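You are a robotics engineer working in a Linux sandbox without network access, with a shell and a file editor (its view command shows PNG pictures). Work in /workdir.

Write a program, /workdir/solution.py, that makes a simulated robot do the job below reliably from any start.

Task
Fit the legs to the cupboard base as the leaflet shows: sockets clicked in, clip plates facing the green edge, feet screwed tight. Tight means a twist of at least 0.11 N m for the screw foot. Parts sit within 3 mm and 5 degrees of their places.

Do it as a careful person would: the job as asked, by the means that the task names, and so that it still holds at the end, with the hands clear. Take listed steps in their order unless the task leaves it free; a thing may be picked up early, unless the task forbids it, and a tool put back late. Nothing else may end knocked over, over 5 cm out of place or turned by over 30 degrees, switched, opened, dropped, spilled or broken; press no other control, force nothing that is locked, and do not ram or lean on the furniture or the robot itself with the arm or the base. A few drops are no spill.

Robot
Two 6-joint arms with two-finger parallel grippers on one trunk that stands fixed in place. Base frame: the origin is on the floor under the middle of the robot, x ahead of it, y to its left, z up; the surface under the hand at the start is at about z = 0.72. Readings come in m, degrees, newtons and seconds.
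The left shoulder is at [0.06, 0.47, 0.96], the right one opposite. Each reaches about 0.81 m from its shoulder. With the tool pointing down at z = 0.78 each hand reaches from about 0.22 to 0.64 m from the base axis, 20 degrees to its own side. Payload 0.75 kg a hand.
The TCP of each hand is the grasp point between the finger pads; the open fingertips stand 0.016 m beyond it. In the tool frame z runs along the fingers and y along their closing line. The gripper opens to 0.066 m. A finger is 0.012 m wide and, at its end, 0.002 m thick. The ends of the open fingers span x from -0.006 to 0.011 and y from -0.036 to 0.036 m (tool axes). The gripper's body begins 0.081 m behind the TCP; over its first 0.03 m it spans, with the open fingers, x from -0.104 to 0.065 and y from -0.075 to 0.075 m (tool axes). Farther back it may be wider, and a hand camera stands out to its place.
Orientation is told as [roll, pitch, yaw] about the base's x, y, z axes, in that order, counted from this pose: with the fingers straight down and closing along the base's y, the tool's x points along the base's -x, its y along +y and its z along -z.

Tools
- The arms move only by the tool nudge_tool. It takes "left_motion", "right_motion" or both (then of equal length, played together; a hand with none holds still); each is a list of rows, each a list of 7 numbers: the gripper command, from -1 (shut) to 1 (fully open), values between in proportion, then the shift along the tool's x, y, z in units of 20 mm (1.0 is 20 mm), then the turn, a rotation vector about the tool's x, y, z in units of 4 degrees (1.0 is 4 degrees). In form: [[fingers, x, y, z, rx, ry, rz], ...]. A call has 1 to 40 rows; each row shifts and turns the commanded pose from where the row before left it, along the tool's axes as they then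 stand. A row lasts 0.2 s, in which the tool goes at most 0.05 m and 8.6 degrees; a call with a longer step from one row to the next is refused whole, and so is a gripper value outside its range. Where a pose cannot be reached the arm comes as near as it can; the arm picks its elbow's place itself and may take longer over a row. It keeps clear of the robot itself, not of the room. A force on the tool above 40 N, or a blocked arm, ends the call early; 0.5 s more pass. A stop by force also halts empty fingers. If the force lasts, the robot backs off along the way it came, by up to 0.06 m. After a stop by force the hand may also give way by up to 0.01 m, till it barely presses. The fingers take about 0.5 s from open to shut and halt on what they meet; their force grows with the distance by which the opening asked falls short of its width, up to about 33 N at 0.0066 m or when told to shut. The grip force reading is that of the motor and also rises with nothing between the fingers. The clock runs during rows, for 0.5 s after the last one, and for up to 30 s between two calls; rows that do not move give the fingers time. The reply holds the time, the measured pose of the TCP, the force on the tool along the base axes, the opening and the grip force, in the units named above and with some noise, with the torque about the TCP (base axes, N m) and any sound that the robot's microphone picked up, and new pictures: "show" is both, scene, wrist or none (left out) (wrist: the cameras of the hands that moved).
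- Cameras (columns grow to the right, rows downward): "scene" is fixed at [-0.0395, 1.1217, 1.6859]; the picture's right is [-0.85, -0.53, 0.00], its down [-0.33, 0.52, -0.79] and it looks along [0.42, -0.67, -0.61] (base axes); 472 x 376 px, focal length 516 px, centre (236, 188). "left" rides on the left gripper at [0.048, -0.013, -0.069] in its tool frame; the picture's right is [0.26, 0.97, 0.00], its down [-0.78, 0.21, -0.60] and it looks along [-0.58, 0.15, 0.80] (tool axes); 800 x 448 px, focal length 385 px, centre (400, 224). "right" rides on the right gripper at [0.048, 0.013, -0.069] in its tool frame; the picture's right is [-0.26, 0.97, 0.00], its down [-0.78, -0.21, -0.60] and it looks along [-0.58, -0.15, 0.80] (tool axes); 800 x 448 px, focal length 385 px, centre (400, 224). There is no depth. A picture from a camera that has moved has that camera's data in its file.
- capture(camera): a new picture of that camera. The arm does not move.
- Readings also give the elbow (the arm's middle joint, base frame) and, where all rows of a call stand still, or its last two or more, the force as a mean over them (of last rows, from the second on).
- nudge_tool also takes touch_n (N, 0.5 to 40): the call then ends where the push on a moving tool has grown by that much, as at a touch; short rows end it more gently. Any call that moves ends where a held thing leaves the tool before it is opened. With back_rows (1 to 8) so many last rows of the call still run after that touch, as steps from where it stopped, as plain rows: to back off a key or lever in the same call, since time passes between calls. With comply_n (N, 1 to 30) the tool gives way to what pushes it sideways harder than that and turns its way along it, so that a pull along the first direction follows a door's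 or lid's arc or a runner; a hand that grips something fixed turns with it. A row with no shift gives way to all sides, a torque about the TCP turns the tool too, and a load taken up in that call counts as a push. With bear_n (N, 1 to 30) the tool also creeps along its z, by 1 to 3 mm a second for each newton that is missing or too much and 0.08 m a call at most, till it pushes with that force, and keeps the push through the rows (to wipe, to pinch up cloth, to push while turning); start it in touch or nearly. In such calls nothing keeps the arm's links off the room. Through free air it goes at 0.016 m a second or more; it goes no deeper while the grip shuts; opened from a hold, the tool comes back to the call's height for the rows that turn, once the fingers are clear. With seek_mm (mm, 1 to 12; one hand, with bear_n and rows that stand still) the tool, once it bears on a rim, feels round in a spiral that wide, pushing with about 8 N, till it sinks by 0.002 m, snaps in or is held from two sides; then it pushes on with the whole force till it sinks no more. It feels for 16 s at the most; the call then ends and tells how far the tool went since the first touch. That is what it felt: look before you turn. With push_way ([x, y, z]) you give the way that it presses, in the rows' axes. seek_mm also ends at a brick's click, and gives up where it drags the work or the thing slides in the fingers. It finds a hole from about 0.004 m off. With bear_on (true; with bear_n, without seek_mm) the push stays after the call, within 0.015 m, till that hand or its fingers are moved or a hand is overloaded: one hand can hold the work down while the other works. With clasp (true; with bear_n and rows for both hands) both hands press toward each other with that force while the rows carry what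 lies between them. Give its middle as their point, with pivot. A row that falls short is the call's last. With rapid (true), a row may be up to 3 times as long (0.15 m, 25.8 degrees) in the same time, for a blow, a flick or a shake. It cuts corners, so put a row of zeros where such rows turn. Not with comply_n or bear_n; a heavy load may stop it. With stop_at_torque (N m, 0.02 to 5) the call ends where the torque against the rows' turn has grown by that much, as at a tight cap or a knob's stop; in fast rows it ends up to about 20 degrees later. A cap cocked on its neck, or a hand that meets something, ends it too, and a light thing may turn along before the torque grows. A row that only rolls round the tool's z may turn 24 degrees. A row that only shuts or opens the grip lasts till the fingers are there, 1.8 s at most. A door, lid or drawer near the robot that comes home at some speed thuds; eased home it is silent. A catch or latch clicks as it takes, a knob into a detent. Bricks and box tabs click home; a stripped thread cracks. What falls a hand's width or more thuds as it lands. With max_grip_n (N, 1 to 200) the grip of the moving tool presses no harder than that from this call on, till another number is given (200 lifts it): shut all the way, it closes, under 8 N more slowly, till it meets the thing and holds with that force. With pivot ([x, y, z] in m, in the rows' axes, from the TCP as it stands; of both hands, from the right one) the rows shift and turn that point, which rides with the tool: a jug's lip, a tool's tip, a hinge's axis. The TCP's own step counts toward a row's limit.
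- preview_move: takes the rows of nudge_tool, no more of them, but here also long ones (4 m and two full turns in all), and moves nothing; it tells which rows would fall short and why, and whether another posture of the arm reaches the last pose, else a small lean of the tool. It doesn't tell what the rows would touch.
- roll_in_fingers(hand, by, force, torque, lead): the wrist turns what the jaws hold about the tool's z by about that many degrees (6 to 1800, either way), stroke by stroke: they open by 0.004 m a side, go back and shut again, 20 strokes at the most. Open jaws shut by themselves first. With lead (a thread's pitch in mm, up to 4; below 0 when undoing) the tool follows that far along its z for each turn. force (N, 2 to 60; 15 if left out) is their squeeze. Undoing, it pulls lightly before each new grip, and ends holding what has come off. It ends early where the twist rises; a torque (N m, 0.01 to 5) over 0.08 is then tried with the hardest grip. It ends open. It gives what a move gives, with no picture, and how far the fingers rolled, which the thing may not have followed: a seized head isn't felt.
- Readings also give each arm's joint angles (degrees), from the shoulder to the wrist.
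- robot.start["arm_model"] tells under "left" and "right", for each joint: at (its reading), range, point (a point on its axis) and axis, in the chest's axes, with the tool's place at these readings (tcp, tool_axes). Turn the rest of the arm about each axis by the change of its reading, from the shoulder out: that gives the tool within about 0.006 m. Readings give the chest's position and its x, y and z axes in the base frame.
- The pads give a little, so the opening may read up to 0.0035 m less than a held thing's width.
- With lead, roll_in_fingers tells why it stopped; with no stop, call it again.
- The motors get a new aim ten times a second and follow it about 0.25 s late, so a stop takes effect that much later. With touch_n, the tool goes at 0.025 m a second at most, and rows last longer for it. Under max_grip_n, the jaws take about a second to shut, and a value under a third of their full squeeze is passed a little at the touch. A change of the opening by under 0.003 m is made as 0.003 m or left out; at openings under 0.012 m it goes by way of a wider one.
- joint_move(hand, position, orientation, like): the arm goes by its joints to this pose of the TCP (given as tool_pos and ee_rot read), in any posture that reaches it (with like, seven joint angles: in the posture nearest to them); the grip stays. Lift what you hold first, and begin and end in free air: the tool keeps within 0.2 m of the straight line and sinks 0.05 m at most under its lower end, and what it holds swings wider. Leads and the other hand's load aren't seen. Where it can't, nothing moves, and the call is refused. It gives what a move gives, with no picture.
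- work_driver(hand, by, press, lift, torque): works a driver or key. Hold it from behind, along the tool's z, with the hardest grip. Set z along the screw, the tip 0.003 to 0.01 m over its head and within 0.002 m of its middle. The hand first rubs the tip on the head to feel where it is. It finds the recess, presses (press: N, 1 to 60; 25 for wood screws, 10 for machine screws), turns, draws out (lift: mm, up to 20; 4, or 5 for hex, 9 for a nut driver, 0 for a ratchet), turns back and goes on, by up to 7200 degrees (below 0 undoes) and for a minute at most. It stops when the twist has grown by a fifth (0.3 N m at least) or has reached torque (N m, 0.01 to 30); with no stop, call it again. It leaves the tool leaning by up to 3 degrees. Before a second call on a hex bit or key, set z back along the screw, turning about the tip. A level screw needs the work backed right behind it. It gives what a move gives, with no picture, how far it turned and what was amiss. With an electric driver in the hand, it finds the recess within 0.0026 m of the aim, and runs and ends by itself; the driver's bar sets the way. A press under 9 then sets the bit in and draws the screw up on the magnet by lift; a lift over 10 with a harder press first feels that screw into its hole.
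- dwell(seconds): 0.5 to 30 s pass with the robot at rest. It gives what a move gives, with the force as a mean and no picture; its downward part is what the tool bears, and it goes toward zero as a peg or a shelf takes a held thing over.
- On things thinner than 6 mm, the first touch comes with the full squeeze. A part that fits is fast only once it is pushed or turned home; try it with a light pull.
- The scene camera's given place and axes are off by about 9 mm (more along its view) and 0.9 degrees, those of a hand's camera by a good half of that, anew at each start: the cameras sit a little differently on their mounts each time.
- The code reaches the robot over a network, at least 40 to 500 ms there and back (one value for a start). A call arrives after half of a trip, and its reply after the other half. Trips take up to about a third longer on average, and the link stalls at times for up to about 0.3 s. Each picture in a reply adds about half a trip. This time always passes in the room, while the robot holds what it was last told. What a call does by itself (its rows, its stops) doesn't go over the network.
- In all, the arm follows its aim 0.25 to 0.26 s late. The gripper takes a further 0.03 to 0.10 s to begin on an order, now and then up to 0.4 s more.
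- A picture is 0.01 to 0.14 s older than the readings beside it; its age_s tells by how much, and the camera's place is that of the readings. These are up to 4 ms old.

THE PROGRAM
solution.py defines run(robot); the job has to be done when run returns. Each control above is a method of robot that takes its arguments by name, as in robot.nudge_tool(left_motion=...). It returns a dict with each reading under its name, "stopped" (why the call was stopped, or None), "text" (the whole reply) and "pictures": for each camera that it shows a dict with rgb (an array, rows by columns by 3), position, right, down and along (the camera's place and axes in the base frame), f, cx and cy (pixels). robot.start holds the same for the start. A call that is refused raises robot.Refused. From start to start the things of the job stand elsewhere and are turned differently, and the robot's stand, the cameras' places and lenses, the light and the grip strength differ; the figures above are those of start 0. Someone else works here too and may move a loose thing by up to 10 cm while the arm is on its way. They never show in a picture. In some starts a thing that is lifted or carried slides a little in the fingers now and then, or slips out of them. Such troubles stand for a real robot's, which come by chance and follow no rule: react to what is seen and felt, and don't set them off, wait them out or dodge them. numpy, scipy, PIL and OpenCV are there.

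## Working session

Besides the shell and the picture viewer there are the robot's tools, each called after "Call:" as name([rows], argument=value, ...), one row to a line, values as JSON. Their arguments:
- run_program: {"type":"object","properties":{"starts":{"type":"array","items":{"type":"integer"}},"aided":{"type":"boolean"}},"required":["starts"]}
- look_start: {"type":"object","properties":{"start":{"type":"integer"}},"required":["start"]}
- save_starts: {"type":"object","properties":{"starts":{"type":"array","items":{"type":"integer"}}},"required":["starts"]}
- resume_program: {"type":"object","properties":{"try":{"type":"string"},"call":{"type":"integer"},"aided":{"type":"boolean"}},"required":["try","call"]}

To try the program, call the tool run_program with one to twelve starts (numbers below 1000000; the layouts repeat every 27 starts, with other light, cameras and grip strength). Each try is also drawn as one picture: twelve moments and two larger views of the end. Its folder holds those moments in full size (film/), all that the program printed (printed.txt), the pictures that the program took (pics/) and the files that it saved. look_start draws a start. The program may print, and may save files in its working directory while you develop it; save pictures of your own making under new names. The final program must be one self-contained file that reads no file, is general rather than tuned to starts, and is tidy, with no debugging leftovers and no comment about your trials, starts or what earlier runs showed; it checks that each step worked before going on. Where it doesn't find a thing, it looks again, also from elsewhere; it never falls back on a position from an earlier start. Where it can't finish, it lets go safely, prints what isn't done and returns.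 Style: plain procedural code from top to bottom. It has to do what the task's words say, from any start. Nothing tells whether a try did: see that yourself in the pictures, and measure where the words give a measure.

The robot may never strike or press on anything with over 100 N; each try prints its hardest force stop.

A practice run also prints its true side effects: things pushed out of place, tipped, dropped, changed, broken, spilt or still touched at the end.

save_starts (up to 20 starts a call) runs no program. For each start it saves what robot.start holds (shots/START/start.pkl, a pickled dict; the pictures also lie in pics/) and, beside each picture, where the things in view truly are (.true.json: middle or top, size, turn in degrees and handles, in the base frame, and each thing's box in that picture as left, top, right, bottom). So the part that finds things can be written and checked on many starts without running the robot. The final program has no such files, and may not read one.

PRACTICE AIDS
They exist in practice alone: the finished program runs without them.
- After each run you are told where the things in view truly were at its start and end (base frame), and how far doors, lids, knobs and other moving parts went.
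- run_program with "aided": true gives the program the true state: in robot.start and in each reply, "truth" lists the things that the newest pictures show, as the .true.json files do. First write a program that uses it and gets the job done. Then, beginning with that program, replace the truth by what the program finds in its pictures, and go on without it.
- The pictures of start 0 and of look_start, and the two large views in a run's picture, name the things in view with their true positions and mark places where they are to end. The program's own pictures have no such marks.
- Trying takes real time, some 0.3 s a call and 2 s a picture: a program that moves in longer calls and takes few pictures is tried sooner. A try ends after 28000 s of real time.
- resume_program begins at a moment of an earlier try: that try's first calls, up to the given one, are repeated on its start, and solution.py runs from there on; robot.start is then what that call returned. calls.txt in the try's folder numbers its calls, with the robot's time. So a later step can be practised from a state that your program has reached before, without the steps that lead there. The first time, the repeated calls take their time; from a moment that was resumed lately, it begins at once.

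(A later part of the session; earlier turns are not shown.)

```bash
cd /workdir && wc -l src/*.py && ls runs | tail -20 && cat dev/mk.sh && cat dev/ds.sh && cat src/a_math.py src/b_shapes.py
```

```text
  149 src/a_math.py
   85 src/b_shapes.py
  155 src/c_see.py
  188 src/d_move.py
  202 src/e_calib.py
  329 src/f_parts.py
  184 src/g_plan.py
  234 src/h_work.py
   79 src/i_screw.py
   68 src/j_run.py
 1673 total
013_start2
013_start5
014_start0
014_start2
014_start3
014_start4
015_start2
016_start2
017_start2
018_start2
019_start0
019_start18
019_start2
019_start3
019_start4
019_start5
020_start1
020_start10
020_start3
020_start4
#!/bin/bash
# usage: mk.sh [extra python lines or files]
cd /workdir; cat src/[a-w]_*.py dev/log.py > solution.py
for a in "$@"; do if [ -f "$a" ]; then cat "$a" >> solution.py; else echo "$a" >> solution.py; fi; done
python -c "import ast;ast.parse(open('solution.py').read())" && python -m pyflakes solution.py 2>/dev/null | head
#!/bin/bash
# short story of a run
grep -E "^STEP|^PLAN|^DROP|^SEARCH|DETECT|GAVE|FAILED|stopped in|Error|^  state" /workdir/runs/$1/say.txt | grep -v "detect_on_legs" | sed -E 's/ +/ /g; s/sight_resting<//; s/<bring//; s/ cpu [0-9.]+//; s/ moved \[[^]]*\]//; s/^PLAN [a-z]+ \[[^]]*\]/PLAN/; s/ q \[.*stopped in/ stopped/; s/ relay None//; s/([0-9])\.[0-9]?([] ])/\1\2/g; s/\[ /[/g' | awk '/^STEP/{s=$0; getline; printf "%s @%s\n", s, $2; next} {print "  " substr($0,1,'${2:-150}')}'
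"""Fit four legs to a cupboard base: sockets, tubes, plinth clips and screw feet, in the leaflet's order.

All places are told in the panel's frame: x from the green edge to the back, y to the left, z up from the floor.
Poses are 4 x 4 matrices, lengths are in metres and angles in radians.
"""
from functools import partial
from itertools import product

import cv2
import numpy as np
from scipy.spatial.transform import Rotation

cv2.setNumThreads(1)
MM = 0.001
DEG = np.pi / 180
HANDS = ("left", "right")
OTHER = {"left": "right", "right": "left"}
SIDE = {"left": 1, "right": -1}
WORK_AHEAD = 0.52


# ---------------------------------------------------------------- poses

def pose(rotation=None, place=(0, 0, 0)):
    T = np.eye(4)
    if rotation is not None:
        T[:3, :3] = rotation
    T[:3, 3] = place
    return T


def shift(x=0.0, y=0.0, z=0.0):
    return pose(None, (x, y, z))


def turn_z(angle):
    c, s = np.cos(angle), np.sin(angle)
    return np.array([[c, -s, 0, 0], [s, c, 0, 0], [0, 0, 1, 0], [0, 0, 0, 1.0]])


def turn_y(angle):
    c, s = np.cos(angle), np.sin(angle)
    return np.array([[c, 0, s, 0], [0, 1, 0, 0], [-s, 0, c, 0], [0, 0, 0, 1.0]])


def inverse(T):
    return pose(T[:3, :3].T, -T[:3, 3] @ T[:3, :3])


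def moved(T, points):
    return np.asarray(points) @ T[:3, :3].T + T[:3, 3]


def from_step(step):
    """The pose of a shift and a rotation vector."""
    return pose(cv2.Rodrigues(np.array(step[3:6], float))[0], step[:3])


def to_step(T):
    return np.r_[T[:3, 3], Rotation.from_matrix(T[:3, :3]).as_rotvec()]


def length(vector):
    return float(np.linalg.norm(vector))


def wrapped(angle):
    return (angle + np.pi) % (2 * np.pi) - np.pi


def heading(vector):
    return float(np.arctan2(vector[1], vector[0]))


def lean(T):
    """How far the z axis of a pose is from upright."""
    return float(np.arccos(np.clip(T[2, 2], -1, 1)))


def between(A, B, share):
    return A @ from_step(to_step(inverse(A) @ B) * share)


# ---------------------------------------------------------------- the arms' geometry

UPPER_ARM = np.array([0.05955, 0.0, 0.3])
FOREARM = 0.3
WRIST_TO_TCP = 0.1997
SHOULDERS = {"left": np.array([0.06, 0.47, 0.96]), "right": np.array([0.06, -0.47, 0.96])}
FINGERS_DOWN = turn_y(np.pi)


def forward(q):
    """The tool's pose, seen from the shoulder."""
    return (turn_z(q[0]) @ turn_y(q[1]) @ shift(*UPPER_ARM) @ turn_y(q[2]) @ shift(z=FOREARM)
            @ turn_z(q[3]) @ turn_y(q[4]) @ turn_z(q[5]) @ shift(z=WRIST_TO_TCP))


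def backward(T):
    """The joint angles for a tool pose seen from the shoulder; the elbow is straight where it is too far."""
    wrist = T[:3, 3] - T[:3, 2] * WRIST_TO_TCP
    upper, bent = length(UPPER_ARM), np.arctan2(UPPER_ARM[0], UPPER_ARM[2])
    elbow = np.arccos(np.clip((wrist @ wrist - upper ** 2 - FOREARM ** 2) / (2 * upper * FOREARM), -1, 1))
    waist = heading(wrist)
    shoulder = (np.arctan2(np.hypot(wrist[0], wrist[1]), wrist[2]) - bent
                - np.arctan2(FOREARM * np.sin(elbow), upper + FOREARM * np.cos(elbow)))
    rest = (turn_z(waist) @ turn_y(shoulder + elbow + bent)).T[:3, :3] @ T[:3, :3]
    return np.array([waist, shoulder, elbow + bent, np.arctan2(rest[1, 2], rest[0, 2]),
                     np.arccos(np.clip(rest[2, 2], -1, 1)), np.arctan2(rest[2, 1], -rest[2, 0])])


def weight_on(q):
    """About what torque the arm's own weight puts on each joint."""
    pitch = q[1] + q[2]
    wrist = 0.8 * (np.sin(pitch) * np.cos(q[4]) + np.cos(pitch) * np.sin(q[4]) * np.cos(q[3]))
    elbow = 3.75 * np.sin(pitch) + wrist
    return np.array([0, 6.2 * np.sin(q[1] + 0.2) + elbow, elbow, 0, wrist, 0])


def aimed(toward, tilt):
    """Fingers that lean from straight down by tilt toward a heading, and close along a level line."""
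    return turn_z(toward) @ turn_y(-tilt) @ FINGERS_DOWN


def read_joints(reply, hand):
    rotation = Rotation.from_euler("xyz", reply[hand + "_ee_rot"], degrees=True).as_matrix()
    return backward(pose(rotation, np.array(reply[hand + "_tool_pos"]) - SHOULDERS[hand]) @ FINGERS_DOWN)


def picture_pose(picture):
    u, _, v = np.linalg.svd(np.array([picture["right"], picture["down"], picture["along"]], float).T)
    return pose(u @ v, picture["position"])


# An arm's model: six joint offsets, the shoulder's place, the camera's shift and turn, and the sag of three joints.

def true_tool(model, q):
    sag = np.array([0, model[15], model[16], 0, model[17], 0])
    return shift(*model[6:9]) @ forward(q + model[:6] + sag * weight_on(q))


def true_camera(model, mount, q):
    return true_tool(model, q) @ mount @ from_step(model[9:15])


def joints_for(model, tool):
    q = backward(shift(*-model[6:9]) @ tool) - model[:6]
    return q - np.array([0, model[15], model[16], 0, model[17], 0]) * weight_on(q)


# ---------------------------------------------------------------- the kit's shapes

def ring(radius, z, count=40, centre=(0, 0)):
    angles = np.arange(count) * 2 * np.pi / count
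    return np.c_[centre[0] + radius * np.cos(angles), centre[1] + radius * np.sin(angles), np.full(count, z)]


def drum(radius, low, high):
    return np.vstack([ring(radius, low), ring(radius, high)])


def block(xs, ys, zs):
    return np.array([(x, y, z) for x in xs for y in ys for z in zs], float)


TABLE_Z, BOARD_Z, PANEL_Z = 0.72, 0.738, 0.756
PANEL_FACE = np.array([(-0.132, -0.132, PANEL_Z), (0.14, -0.132, PANEL_Z), (0.14, 0.132, PANEL_Z), (-0.132, 0.132, PANEL_Z)])
HOLES = [np.array([x, y, PANEL_Z]) for x in (0.096, -0.096) for y in (-0.088, 0.088)]
HOLE_RIMS = [ring(0.0078, PANEL_Z, 24, hole)[::-1] for hole in HOLES]

# The board, the panel in its jig, and the two holders: their spans along x and y, and their tops.
LEVELS = [((-0.165, 0.165), (-0.37, 0.37), BOARD_Z), ((-0.152, 0.152), (-0.144, 0.144), 0.748),
          ((-0.14, 0.14), (-0.132, 0.132), PANEL_Z), ((0, 0.137), (0.178, 0.317), 0.75), ((0, 0.137), (-0.317, -0.178), 0.764)]

# Each part's frame has its origin at its lower end and z along its axis; a clip's plate lies toward its x.
COUNTS = {"socket": 4, "tube": 4, "clip": 2, "foot": 4}
STEPS = [(kind, leg) for kind in COUNTS for leg in range(4 - COUNTS[kind], 4)]
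# For each kind: how high over its hole it comes to rest when put in, how far it slides to get there, and what carries it.
SEATS = {"socket": (-0.01, 0.01, None), "tube": (0.004, 0.028, "socket"), "clip": (0.032, 0.057, "tube"), "foot": (0.075, 0.014, "tube")}
DRUMS = {"socket": [(0.0072, 0, 0.01), (0.029, 0.01, 0.014), (0.02, 0.014, 0.042)],
         "tube": [(0.016, 0, 0.085)],
         "foot": [(0.0116, 0, 0.024), (0.0191, 0.024, 0.039), (0.025, 0.039, 0.046)]}
BORES = {"socket": (0.0165, 0.042), "tube": (0.0123, 0.085)}
# The ways in which the round parts can rest: leaning by so many degrees, and sunk so deep into a hole.
STANDING = [("socket", 0, 0.01), ("socket", 0, 0), ("tube", 0, 0), ("foot", 0, 0.024), ("foot", 0, 0)]
FALLEN = [("socket", 25, 0), ("socket", 108, 0), ("socket", 180, 0), ("tube", 90, 0), ("foot", 71, 0), ("foot", 180, 0)]
CLIP_ANGLES = np.linspace(-149, 149, 21) * DEG
CLIP_RING = [np.array([(r * np.cos(a), r * np.sin(a), z) for r in (0.0165, 0.0205) for a in pair for z in (0, 0.018)])
             for pair in zip(CLIP_ANGLES[::2], CLIP_ANGLES[2::2])]
CLIP_PLATE = block((0.026, 0.0298), (-0.0217, 0.0217), (0, 0.026))
PIECES = {kind: [drum(*one) for one in drums] for kind, drums in DRUMS.items()}
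PIECES["foot"][0] = np.vstack([ring(0.0092, 0), drum(0.0116, 0.0024, 0.024)])
PIECES["foot"][2] = np.vstack([ring(0.0191, 0.0378), drum(0.025, 0.0391, 0.045), ring(0.024, 0.046)])
PIECES["clip"] = CLIP_RING + [block((0.018, 0.026), (-0.008, 0.008), (0, 0.018)), CLIP_PLATE]
PIECES["tube over clip"] = [drum(0.016, 0.046, 0.085)]
MIDDLES = {"socket": (0, 0, 0.021), "tube": (0, 0, 0.0425), "clip": (0, 0, 0.009), "foot": (0, 0, 0.023)}


def arc(radius, z):
    return np.c_[radius * np.cos(CLIP_ANGLES), radius * np.sin(CLIP_ANGLES), np.full(len(CLIP_ANGLES), z)]


def ground_under(points):
    heights = np.full(points.shape[:-1], TABLE_Z)
    for (x0, x1), (y0, y1), top in LEVELS:
        heights[(points[..., 0] > x0) & (points[..., 0] < x1) & (points[..., 1] > y0) & (points[..., 1] < y1)] = top
    return heights


def lowest(kind, T):
    return min(moved(T, piece)[:, 2].min() for piece in PIECES[kind])


def middle(part):
    return moved(part["pose"], MIDDLES[part["kind"]])


def outside_by(kind, points):
    """How far points in a round part's frame lie outside it."""
    out = np.hypot(points[:, 0], points[:, 1])
    return np.min([np.maximum(out - radius, np.maximum(low - points[:, 2], points[:, 2] - high))
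                   for radius, low, high in DRUMS[kind]], axis=0)


def finger_blades(opening):
    blade = np.vstack([block((-0.0014, 0.0086), (0, 0.0016), (0.0172,)), block((-0.018, 0.018), (0.0045, 0.0223), (-0.03,))])
    return [(blade + (0, opening / 2, 0)) * (1, side, 1) for side in (-1, 1)]


def finger_pieces(opening):
    blade = np.vstack([block((-0.0014, 0.0086), (0, 0.0016), (0.0172,)), block((-0.03, 0.025), (0.007, 0.037), (-0.063,))])
    knuckle = drum(0.013, 0.005, 0.027)[::2, [0, 2, 1]] + (0.0145, 0, -0.0455)
    root = block((-0.03, 0.024), (0.006, 0.03), (-0.08, -0.05))
    return [(piece + (0, opening / 2, 0)) * (1, side, 1) for side in (-1, 1) for piece in (blade, knuckle, root)]
```

```bash
cd /workdir && cat src/c_see.py src/d_move.py
```

```text
# ---------------------------------------------------------------- fitting outlines to pictures

def new_view(picture, camera):
    """A picture with its camera. In "tone" all that is light or coloured stands out from the black parts."""
    rgb = cv2.GaussianBlur(np.asarray(picture["rgb"], np.float32), (0, 0), 0.8)
    layers = {"rgb": rgb, "grey": rgb.mean(axis=2), "blue": rgb[..., 2], "tone": 2 * rgb.max(axis=2) - rgb.min(axis=2)}
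    return {**{name: np.minimum(layer + 0.5, 255).astype(np.uint8) for name, layer in layers.items()},
            "camera": camera, "f": picture["f"], "centre": np.array([picture["cx"], picture["cy"]]) - 0.5,
            "hidden": np.zeros(rgb.shape[:2], np.uint8)}


def pixels(view, points):
    """Pixels of points that are given in the camera's frame."""
    return view["centre"] + view["f"] * points[..., :2] / np.maximum(points[..., 2:], 0.004)


def sample(image, at):
    at = np.asarray(at, np.float32)
    flat = at.reshape(-1, 2)
    flat = np.vstack([flat, np.zeros((-len(flat) % 256 or 256, 2), np.float32)]).reshape(-1, 256, 2)
    values = cv2.remap(image, flat, None, cv2.INTER_LINEAR, borderMode=cv2.BORDER_REPLICATE).astype(np.float32)
    return values.reshape((-1,) + image.shape[2:])[:at.size // 2].reshape(at.shape[:-1] + image.shape[2:])


def inside(view, at, margin=4):
    rows, columns = view["grey"].shape
    return ((at[..., 0] > margin) & (at[..., 0] < columns - 1 - margin)
            & (at[..., 1] > margin) & (at[..., 1] < rows - 1 - margin))


def paint(view, T, pieces, mask=None):
    """The pixels that the convex pieces of a thing at T cover."""
    mask = np.zeros_like(view["hidden"]) if mask is None else mask
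    seen = inverse(view["camera"]) @ T
    for piece in pieces:
        points = moved(seen, piece)
        if points[:, 2].max() > 0.01:
            corners = cv2.convexHull(np.round(pixels(view, points) * 4).astype(np.int32))
            cv2.fillConvexPoly(mask, corners, 255, shift=2)
    return mask


def widened(mask, by):
    return cv2.dilate(mask, cv2.getStructuringElement(cv2.MORPH_ELLIPSE, (2 * by + 1,) * 2))


def grid_pixels(view, xs, ys, z):
    """The pixels of a level grid of points, and which of these are in sight."""
    here = moved(inverse(view["camera"]), np.stack(np.broadcast_arrays(xs[:, None], ys[None, :], z), axis=-1))
    at = pixels(view, here)
    return at, inside(view, at) & (here[..., 2] > 0.05) & (sample(view["hidden"], at) == 0)


def along_edges(view, seen, starts, ends):
    """Points along edges a few pixels apart, with the picture's direction to the right of each edge."""
    a, b = moved(seen, starts), moved(seen, ends)
    spans = np.linalg.norm(pixels(view, b) - pixels(view, a), axis=1)
    reached = np.cumsum(np.clip(spans, 0, 900))
    marks = np.arange(1.5, reached[-1], 3.0)
    edge = np.searchsorted(reached, marks)
    share = ((reached[edge] - marks) / np.clip(spans[edge], 1e-6, 900))[:, None]
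    points = ends[edge] + share * (starts[edge] - ends[edge])
    here = moved(seen, points)
    run = pixels(view, here + 0.01 * (b - a)[edge]) - pixels(view, here)
    run /= np.linalg.norm(run, axis=1, keepdims=True) + 1e-12
    ahead = here[:, 2] > 0.015
    return points[ahead], np.c_[-run[:, 1], run[:, 0]][ahead]


def silhouette(view, T, pieces):
    """Points on the outline of a thing, with the outward direction in the picture."""
    seen = inverse(view["camera"]) @ T
    starts, ends = [], []
    for piece in pieces:
        hull = cv2.convexHull(pixels(view, moved(seen, piece)).astype(np.float32), clockwise=True, returnPoints=False)[:, 0]
        starts.append(piece[hull])
        ends.append(piece[np.roll(hull, -1)])
    points, outward = along_edges(view, seen, np.vstack(starts), np.vstack(ends))
    free = sample(paint(view, T, pieces), pixels(view, moved(seen, points)) + 2.0 * outward) < 100
    return points[free], outward[free]


def loop_edges(view, T, loop):
    """Points along a loop that runs anticlockwise round a face, with the direction away from that face."""
    return along_edges(view, inverse(view["camera"]) @ T, loop, np.roll(loop, -1, axis=0))


def find_edges(image, at, outward, sense, reach):
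    """Search across each point for an edge; sense 1 is bright outside, -1 dark outside, 0 either."""
    steps = np.arange(-reach - 3, reach + 3.1, 0.5)
    values = sample(image, at[:, None] + steps[None, :, None] * outward[:, None])
    rise = values[:, 3:] - values[:, :-3]
    rise = np.where(sense[:, None] == 0, np.abs(rise), rise * sense[:, None])
    middle = steps[3:] - 0.75
    best = 2 + np.argmax((rise * np.exp(-0.5 * (middle / (reach + 1.0)) ** 2))[:, 2:-2], axis=1)
    index = np.arange(len(at))
    a, b, c = rise[index, best - 1], rise[index, best], rise[index, best + 1]
    offset = middle[best] + 0.5 * np.clip(0.5 * (a - c) / np.minimum(a - 2 * b + c, -1e-6), -1, 1)
    return offset, np.where((b >= a) & (b >= c), b, 0)


def fit(views, A, B, outline, spread, reaches, channel="grey"):
    """Move a thing at A @ B by a small step between the two, till its outline lies on the pictures' edges.

    outline(view, T) gives points, their outward directions and the sense of each edge; spread is the step's
    covariance beforehand. Returned are the pose, the step, what the pictures alone say of it, and how many
    outline points were in sight and on an edge.
    """
    step, prior = np.zeros(6), np.linalg.inv(spread)
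    known, told, on_edge, in_sight = np.zeros((6, 6)), np.zeros(6), 0, 0
    for reach in reaches:
        slopes, offsets, in_sight = [], [], 0
        frame = A @ from_step(step)
        for view in views:
            points, outward, sense = outline(view, frame @ B)
            seen = inverse(view["camera"]) @ frame
            local = moved(B, points)
            here = moved(seen, local)
            at = pixels(view, here)
            keep = inside(view, at) & (sample(view["hidden"], at) == 0)
            if not keep.any():
                continue
            in_sight += int(keep.sum())
            offset, strength = find_edges(view[channel], at[keep], outward[keep], sense[keep], reach)
            good = (strength > 4) & (sample(view["hidden"], at[keep] + offset[:, None] * outward[keep]) == 0)
            here, normal, local = here[keep][good], outward[keep][good], local[keep][good]
            pull = np.c_[normal, -(normal * here[:, :2]).sum(axis=1) / here[:, 2]] * view["f"] / here[:, 2:]
            pull = pull @ seen[:3, :3]
            slopes.append(np.c_[pull, np.cross(local, pull)])
            offsets.append(offset[good])
        if not slopes:
            break
        J, r = np.vstack(slopes), np.concatenate(offsets)
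        change = np.zeros(6)
        for scale in np.array([1.0, 0.6, 0.35, 0.2, 0.2]) * (reach + 1.0):
            weights = 1 / (1 + ((r - J @ change) / scale) ** 2) ** 2 / max(1.5, 0.6 * reach) ** 2
            known, told = J.T @ (J * weights[:, None]), J.T @ (weights * r)
            change = np.linalg.solve(known + prior, told - prior @ step)
        on_edge = int((np.abs(r - J @ change) < max(1.0, reach - 1.0)).sum())
        told = told + known @ step
        step = to_step(from_step(step) @ from_step(change))
    return {"pose": A @ from_step(step) @ B, "step": step, "known": known, "told": told,
            "on_edge": on_edge, "in_sight": in_sight, "share": on_edge / max(in_sight, 1)}


def spread_of(shifts, turns):
    return np.diag(np.r_[np.ones(3) * shifts, np.ones(3) * turns] ** 2)


def panel_outline(view, T):
    edges = [loop_edges(view, T, PANEL_FACE)] + [loop_edges(view, T, hole) for hole in HOLE_RIMS]
    points, outward = (np.vstack(column) for column in zip(*edges))
    return points, outward, -np.ones(len(points))


# ---------------------------------------------------------------- moving the arms

FULL_OPENING = 0.066
JOINT_LOW = np.array([-165, -92, 23, -165, 9, -168]) * DEG
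JOINT_HIGH = np.array([165, 68.5, 165, 165, 120, 168]) * DEG
AIM_LOW = np.array([-174, -103, 16, -174, 4, -174]) * DEG
AIM_HIGH = np.array([174, 69.6, 175, 174, 125, 174]) * DEG
STIFFNESS = np.array([80.0, 195.0, 240.0, 20.0, 70.0, 20.0])
SHOULDER_DOWN = np.array([0, 1.0, 0, 0, 0, 0])
LONGEST_REACH = 0.6035
TRAVEL_Z = 0.91
BACK_OFF = 0.06
STILL_ROWS = 4
PARKED = backward(shift(0.2, 0, 0.03) @ FINGERS_DOWN)
PAD = np.array([0.003, 0, 0.007])


def within_limits(q):
    return bool(((q > JOINT_LOW) & (q < JOINT_HIGH)).all())


def new_arm(start, hand):
    q = read_joints(start, hand)
    return {"hand": hand, "q": q, "aim": q.copy(), "grip": 1.0, "opening": FULL_OPENING,
            "play": np.zeros((6, 2)), "play_doubt": np.tile(np.diag([0.3, 0.15]) ** 2, (6, 1, 1)),
            "mount": inverse(shift(*SHOULDERS[hand]) @ forward(q)) @ picture_pose(start["pictures"][hand]),
            "model": np.r_[np.zeros(6), SHOULDERS[hand], np.zeros(9)], "sightings": [], "part": None, "parked": False}


def tool_of(arm):
    return true_tool(arm["model"], arm["q"])


def resting_error(arm, q, way):
    """How far friction and weight leave each joint from its aim, after moving it in the given directions."""
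    load = weight_on(q)
    sag = np.array([0, 0.185, 0.1, 0, 0.2, 0]) * load
    friction = np.array([0.15, 0.46 + 0.09 * abs(load[1]), 0.4, 0.17, 0.2, 0.17])
    return (sag + arm["play"][:, 0] - way * (friction + arm["play"][:, 1])) * DEG


def learn_play(arm, way, missed):
    """Update the middle and the half width of each joint's play from how far a gentle move has missed."""
    for joint in np.flatnonzero(np.abs(way) > 0.9):
        effect = np.array([1, -np.sign(way[joint])])
        doubt = arm["play_doubt"][joint] + np.diag([0.12, 0.04]) ** 2
        gain = doubt @ effect / (effect @ doubt @ effect + 0.18 ** 2)
        arm["play"][joint] = np.clip(arm["play"][joint] + gain * np.clip(missed[joint] / DEG, -1.2, 1.2), -1.5, 1.5)
        arm["play_doubt"][joint] = doubt - np.outer(gain, effect @ doubt)


def note_reply(job, reply):
    job["reply"] = reply
    for hand in HANDS:
        arm = job[hand]
        arm["q"], arm["opening"] = read_joints(reply, hand), reply[hand + "_grip_width"]
        if arm["part"]:
            arm["part"]["pose"] = tool_of(arm) @ arm["held"]
            arm["part"]["fast"] |= arm["part"]["kind"] == "socket" and "snap" in reply["text"]


def row_steps(q_from, q_to, stride):
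    """Joint angles on the straight way between two postures, a row apart."""
    marks = [forward(q_from + (q_to - q_from) * share) for share in np.linspace(0, 1, 5)]
    steps = np.array([to_step(inverse(A) @ B) for A, B in zip(marks, marks[1:])])
    need = max(np.linalg.norm(steps[:, :3], axis=1).max() / stride, np.linalg.norm(steps[:, 3:], axis=1).max() / (7 * DEG))
    count = max(1, int(np.ceil(4 * need)))
    return [q_from + (q_to - q_from) * (i + 1) / count for i in range(count)]


def rows_for(aims, grips):
    poses = [forward(q) for q in aims]
    return [[float(grip), *(to_step(inverse(A) @ B) / np.repeat([0.02, 4 * DEG], 3)).tolist()]
            for A, B, grip in zip(poses, poses[1:], grips)]


def send(job, arm, rows, **options):
    arm["parked"] = False
    note_reply(job, job["robot"].nudge_tool(**{arm["hand"] + "_motion": rows}, **options))
    return job["reply"]


def drive(job, arm, goals, stride=0.045, **options):
    """Send the motors through a list of aims; False if they were stopped on the way."""
    aims = [arm["aim"]]
    for goal in goals:
        aims += row_steps(aims[-1], np.clip(goal, AIM_LOW, AIM_HIGH), stride)
    rows = rows_for(aims, [arm["grip"]] * len(aims))
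    for first in range(0, len(rows), 40):
        reply = send(job, arm, rows[first:first + 40], **(options if first + 40 >= len(rows) else {}))
        arm["aim"] = aims[min(first + 40, len(rows))]
        if reply["stopped"] or "out of reach" in reply["text"]:
            arm["aim"] = arm["q"].copy()
            return False
    return True


def restate_aim(job, arm):
    """Tell the motors their aim afresh: it creeps while the wrist turns something that is fixed."""
    T, robot = shift(*SHOULDERS[arm["hand"]]) @ forward(arm["aim"]) @ FINGERS_DOWN, job["robot"]
    try:
        note_reply(job, robot.joint_move(hand=arm["hand"], position=T[:3, 3].tolist(), like=job["reply"][arm["hand"] + "_joint angles"],
                                         orientation=Rotation.from_matrix(T[:3, :3]).as_euler("xyz", degrees=True).tolist()))
    except robot.Refused:
        ease(job, arm)


def push_offsets(arm, q, force):
    """How far past its place each joint must aim for the finger pads to push with a force."""
    here, *beside = (moved(true_tool(arm["model"], q + 1e-5 * unit), PAD) for unit in np.eye(7, 6, -1))
    return (beside - here) / 1e-5 @ force / STIFFNESS


def aims_along(arm, path, stride, error, force=None):
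    """Aims that take the joints through a list of postures, each past its place by what friction will keep back."""
    aims, before, way = [], arm["q"], np.zeros(6)
    for goal in path:
        for q in row_steps(before, goal, stride):
            way = np.clip((q - before) / (0.08 * DEG), -1, 1)
            error = error + np.abs(way) * (resting_error(arm, q, np.sign(way)) - error)
            aims.append(q - error + (0 if force is None else push_offsets(arm, q, force)))
            before = q
    return aims, way


def follow(job, arm, path, stride=0.03, learn=False, force=None, **options):
    """Take the joints through a list of postures. A gentle move in free air may be used to learn their play."""
    aims, way = aims_along(arm, path, stride, arm["q"] - arm["aim"], force)
    if not drive(job, arm, aims + aims[-1:] * (STILL_ROWS if "show" in options else 0), **options):
        return False
    if learn:
        learn_play(arm, way, arm["q"] - path[-1])
    return True


def in_reach(arm, tool):
    """The posture for a tool pose, drawn in toward the shoulder where that is too far out."""
    wrist = moved(tool, (0, 0, -WRIST_TO_TCP)) - arm["model"][6:9]
    over = max(0.0, 1 - np.sqrt(LONGEST_REACH ** 2 - wrist[2] ** 2) / length(wrist[:2]))
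    return joints_for(arm["model"], shift(*(-over * wrist[:2])) @ tool)


def straight(arm, tool, start=None):
    """Postures that take the tool along a straight line."""
    start = tool_of(arm) if start is None else start
    count = 1 + int(length(tool[:3, 3] - start[:3, 3]) / 0.02)
    return [in_reach(arm, between(start, tool, (i + 1) / count)) for i in range(count)]


def backed_off(arm, tool):
    """The tool drawn back along its fingers, and set steeper where the wrist would else come straight."""
    toward = heading(tool[:3, 2])
    for steeper in np.arange(0, 21, 5) * DEG:
        back = tool @ shift(z=-BACK_OFF)
        back[:3, :3] = (turn_z(toward) @ turn_y(steeper) @ turn_z(-toward) @ tool)[:3, :3]
        q = in_reach(arm, back)
        if within_limits(q) and q[4] > 15 * DEG:
            break
    return back


def grip_for(opening):
    return float(np.clip(2 * opening / FULL_OPENING - 1, -1, 1))


def set_fingers(job, arm, opening, **options):
    arm["grip"] = grip_for(opening)
    return drive(job, arm, [arm["aim"]], **options)


def miss_of(arm, tool, point=PAD):
    return moved(tool_of(arm), point) - moved(tool, point)


def settle(job, arm, tool, point=PAD, within=1.0 * MM, tries=4):
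    """In free air, correct the joints till a point that rides with the tool stands at its place."""
    for left in range(tries, -1, -1):
        miss = miss_of(arm, tool, point)
        if length(miss[:2]) < within and abs(miss[2]) < within + 1.5 * MM:
            return True
        if not left or not follow(job, arm, [in_reach(arm, tool)], stride=0.008, learn=length(miss) < 0.02):
            return False


def ease(job, arm):
    """Take the load off the joints without moving them."""
    return drive(job, arm, [arm["q"] - resting_error(arm, arm["q"], np.zeros(6))], 0.012)
```

```bash
cd /workdir && cat src/e_calib.py
```

```text
# ---------------------------------------------------------------- learning where the arms truly are

MODEL_SPREAD = np.r_[np.full(6, 0.06), 0.03, 0.03, 0.002, 0.004, 0.004, 0.009, np.full(3, 0.007), np.full(3, 0.001)]


def camera_slopes(arm, q):
    """How the camera's pose changes with each figure of the arm's model."""
    back = inverse(true_camera(arm["model"], arm["mount"], q))
    changes = [back @ true_camera(arm["model"] + 1e-5 * unit, arm["mount"], q) for unit in np.eye(18)]
    return np.array([[T[0, 3], T[1, 3], T[2, 3], T[2, 1], T[0, 2], T[1, 0]] for T in changes]).T / 1e-5


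def refit_model(arm, afresh=False):
    """Fit the arm's model to all camera poses that the panel has shown, and to the fingers' place in the picture."""
    for _ in range(5 if afresh else 2):
        known = np.diag(MODEL_SPREAD ** -2)
        told = known @ (arm["guess"] - arm["model"])
        if "fingers" in arm:
            known[9:15, 9:15] += arm["fingers"]["known"]
            told[9:15] += arm["fingers"]["known"] @ (arm["fingers"]["step"] - arm["model"][9:15])
        for sighting in arm["sightings"]:
            if afresh or "slopes" not in sighting:
                sighting["slopes"] = camera_slopes(arm, sighting["q"])
            miss = to_step(inverse(true_camera(arm["model"], arm["mount"], sighting["q"])) @ sighting["camera"])
            sighting["misfit"] = miss @ sighting["known"] @ miss
            weight = sighting["known"] / (1 if afresh else 1 + sighting["misfit"] / 20)
            known += sighting["slopes"].T @ weight @ sighting["slopes"]
            told += sighting["slopes"].T @ weight @ miss
        arm["doubt"] = np.linalg.inv(known)
        arm["model"] = arm["model"] + arm["doubt"] @ told


def blurred(known, spread):
    """What is still known after an unknown step of the given spread."""
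    return np.linalg.inv(np.linalg.inv(known + np.eye(6)) + spread)


def sight_panel(view, outline, spread, reaches):
    """The camera's pose as the panel's edges show it."""
    found = fit([view], view["camera"], inverse(view["camera"]), outline, spread, reaches)
    found["camera"] = view["camera"] @ from_step(-np.linalg.solve(found["known"] + np.linalg.inv(spread) / 100, found["told"]))
    found["likely"] = inverse(found["pose"]) @ view["camera"]
    return found


def add_sighting(arm, q, found):
    arm["sightings"].append({"q": q, "camera": found["camera"], "known": blurred(found["known"], spread_of(0.3 * MM, 0.04 * DEG))})


def finger_outline(view, T):
    points, outward = silhouette(view, T, finger_blades(view["opening"]))
    tips = points[:, 2] > -0.018
    return points[tips], outward[tips], np.ones(tips.sum())


def sight_fingers(arm, views):
    """The camera's place on its mount, from the fingers' outline: they alone stay dark in all pictures."""
    usual = np.percentile([view["grey"] for view in views], 65, axis=0).astype(np.float32)
    tries = []
    for x, y, z in product((-4, 4), (-4, 4), (-16, -8, 0, 8, 16)):
        camera = arm["mount"] @ shift(x * MM, y * MM, z * MM)
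        view = dict(views[0], grey=usual, camera=camera, hidden=np.zeros(usual.shape, np.uint8))
        found = fit([view], camera, inverse(camera), finger_outline, spread_of(6 * MM, 0.5 * DEG), (20, 10, 5, 2))
        tries.append((found["share"], inverse(found["pose"]) @ camera))
    camera = max(tries, key=lambda one: one[0])[1]
    found = fit([dict(view, camera=camera)], camera, inverse(camera), finger_outline, spread_of(6 * MM, 0.5 * DEG), (3, 2, 2))
    if found["share"] > 0.4:
        arm["fingers"] = {"step": to_step(inverse(arm["mount"]) @ inverse(found["pose"]) @ camera),
                          "known": blurred(found["known"], spread_of(0.3 * MM, 0.15 * DEG))}
        arm["model"][9:12] = arm["fingers"]["step"][:3]
    return found


def renew(arm, view):
    """Give a view the camera's pose as the arm's model now has it, and mark what the fingers hide."""
    view["camera"] = true_camera(arm["model"], arm["mount"], view["q"])
    fingers = paint(view, true_tool(arm["model"], view["q"]), finger_pieces(view["opening"]))
    view["hidden"] = widened(fingers, 4 if "fingers" in arm else 20)


def calibrate(arm, views):
    """Fit the arm's model to pictures of the panel; True if they agree with it."""
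    arm["guess"] = arm["model"].copy()
    sight_fingers(arm, views)
    for reaches in ((24, 16, 10, 6, 3, 2), (6, 3, 2, 2)):
        first_pass = not arm["sightings"]
        arm["sightings"] = []
        for view in views:
            renew(arm, view)
            turns = (-4 * DEG, 0, 4 * DEG) if first_pass and len(arm["sightings"]) < 3 else (0,)
            tries = [sight_panel(dict(view, camera=view["camera"] @ from_step([0, 0, 0, a, b, 0])), panel_outline,
                                 spread_of(0.01, 0.05), reaches)
                     for a in turns for b in turns]
            found = max(tries, key=lambda one: one["on_edge"])
            if found["on_edge"] > 120:
                add_sighting(arm, view["q"], found)
                if first_pass:
                    refit_model(arm, afresh=True)
        refit_model(arm, afresh=True)
        refit_model(arm)
    arm["lasting"] = arm["model"]
    for view in views:
        renew(arm, view)
    return sum(sighting["misfit"] < 30 for sighting in arm["sightings"]) >= 4


def view_from(job, arm):
    """The hand camera's picture of the last reply, with what the fingers hide marked."""
    view = new_view(job["reply"]["pictures"][arm["hand"]], true_camera(arm["model"], arm["mount"], arm["q"]))
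    view.update(q=arm["q"], opening=arm["opening"], hand=arm["hand"])
    renew(arm, view)
    return view


def look_posture(arm, point, distance, turn, tilt):
    """The posture within reach that looks at a point from about the wished distance, side and tilt."""
    toward = heading(np.asarray(point) - arm["model"][6:9])
    for less, more in sorted(product((0, 0.3, 0.6, 1), np.arange(0, 50, 5) * DEG), key=lambda pair: 0.3 * pair[0] + pair[1]):
        tool = aimed(toward + turn * (1 - less), tilt + more)
        camera = tool @ arm["mount"]
        tool[:3, 3] = point - camera[:3, 2] * distance - camera[:3, 3]
        tool[2, 3] = max(tool[2, 3], TRAVEL_Z + 0.04 * np.sin(max(tilt + more, 0)))
        q = joints_for(arm["model"], tool)
        if within_limits(q):
            return q
    return None


def look(job, arm, point, distance, turn, tilt):
    """Views of a point: one, or none where the arm cannot get there."""
    q = look_posture(arm, np.asarray(point, float), distance, turn * DEG * SIDE[arm["hand"]], tilt * DEG)
    if q is None or not travel(job, arm, q, show="wrist"):
        return []
    return [view_from(job, arm)]


def park(job, arm):
    if not arm["parked"]:
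        travel(job, arm, PARKED)
        arm["parked"] = True


def spot_panel(view):
    """The rough pose of the white panel in a picture: a bright, even square with darker surroundings."""
    cell = 0.006
    xs, ys = np.arange(-0.3, 0.3, cell), np.arange(-0.45, 0.45, cell)
    at, seen = grid_pixels(view, xs, ys, PANEL_Z)
    white = sample(view["blue"], at) * seen
    best, place = 35, None
    u, v = np.meshgrid(*[np.arange(-36, 37) * cell] * 2, indexing="ij")
    for yaw in np.arange(-40, 41, 8) * DEG:
        out = np.maximum(np.abs(u * np.cos(yaw) + v * np.sin(yaw)), np.abs(v * np.cos(yaw) - u * np.sin(yaw)))
        means = []
        for area in (out < 0.125, (out > 0.14) & (out < 0.165)):
            total, squares, share = (cv2.filter2D(layer.astype(np.float32), -1, area / area.sum(), borderType=cv2.BORDER_CONSTANT)
                                     for layer in (white, white ** 2, seen))
            mean = total / np.maximum(share, 0.5)
            means.append((mean, np.sqrt(np.abs(squares / np.maximum(share, 0.5) - mean ** 2)), share))
        score = (means[0][0] - means[0][1] - means[1][0]) * (means[1][2] > 0.45)
        i, j = np.unravel_index(score.argmax(), score.shape)
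        if score[i, j] > best:
            best, place = score[i, j], shift(xs[i], ys[j]) @ turn_z(yaw)
    return place


def colour_along(views, x):
    """The middle colour of a line across the panel."""
    line = np.c_[np.full(21, x), np.linspace(-0.1, 0.1, 21), np.full(21, PANEL_Z)]
    colours = [(1.0, 1.0, 1.0)]
    for view in views:
        at = pixels(view, moved(inverse(view["camera"]), line))
        colours += list(sample(view["rgb"], at[inside(view, at) & (sample(view["hidden"], at) == 0)]))
    return np.median(colours, axis=0)


def green_edge_in_front(views):
    red, green, blue = colour_along(views, -0.137) / colour_along(views, -0.05)
    return green > red and green > 1.15 * blue


PANEL_LOOKS = [((-0.03, 0), 0.35, 0, 5), ((0, 0), 0.3, 35, 20), ((-0.02, 0), 0.32, -30, 12), ((0.03, 0), 0.32, 10, 35),
               ((-0.03, 0), 0.25, -15, 20), ((-0.1, 0), 0.36, 0, -5), ((-0.03, 0), 0.21, 20, 30)]


def find_panel(job, arm):
    """Find the panel with this arm's camera, and learn from it how the arm truly stands; returns the pictures."""
    for across, turn in ((0, 0), (0.2, -20), (-0.2, 20), (0, 30), (0, -30)):
        arm["model"] = np.r_[np.zeros(6), SHOULDERS[arm["hand"]] - (WORK_AHEAD, 0, 0), np.zeros(9)]
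        arm["sightings"] = []
        arm.pop("guess", None)
        views = look(job, arm, (-0.03, across, PANEL_Z), 0.42, turn, 8)
        place = spot_panel(views[0]) if views else None
        if place is None:
            continue
        arm["model"][6:9] = moved(inverse(place), arm["model"][6:9])
        arm["model"][0] -= heading(place[:3, 0])
        for point, distance, side, tilt in PANEL_LOOKS:
            views += look(job, arm, (*point, PANEL_Z), distance, side, tilt)
        if calibrate(arm, views) and green_edge_in_front(views):
            return views
    return []
```

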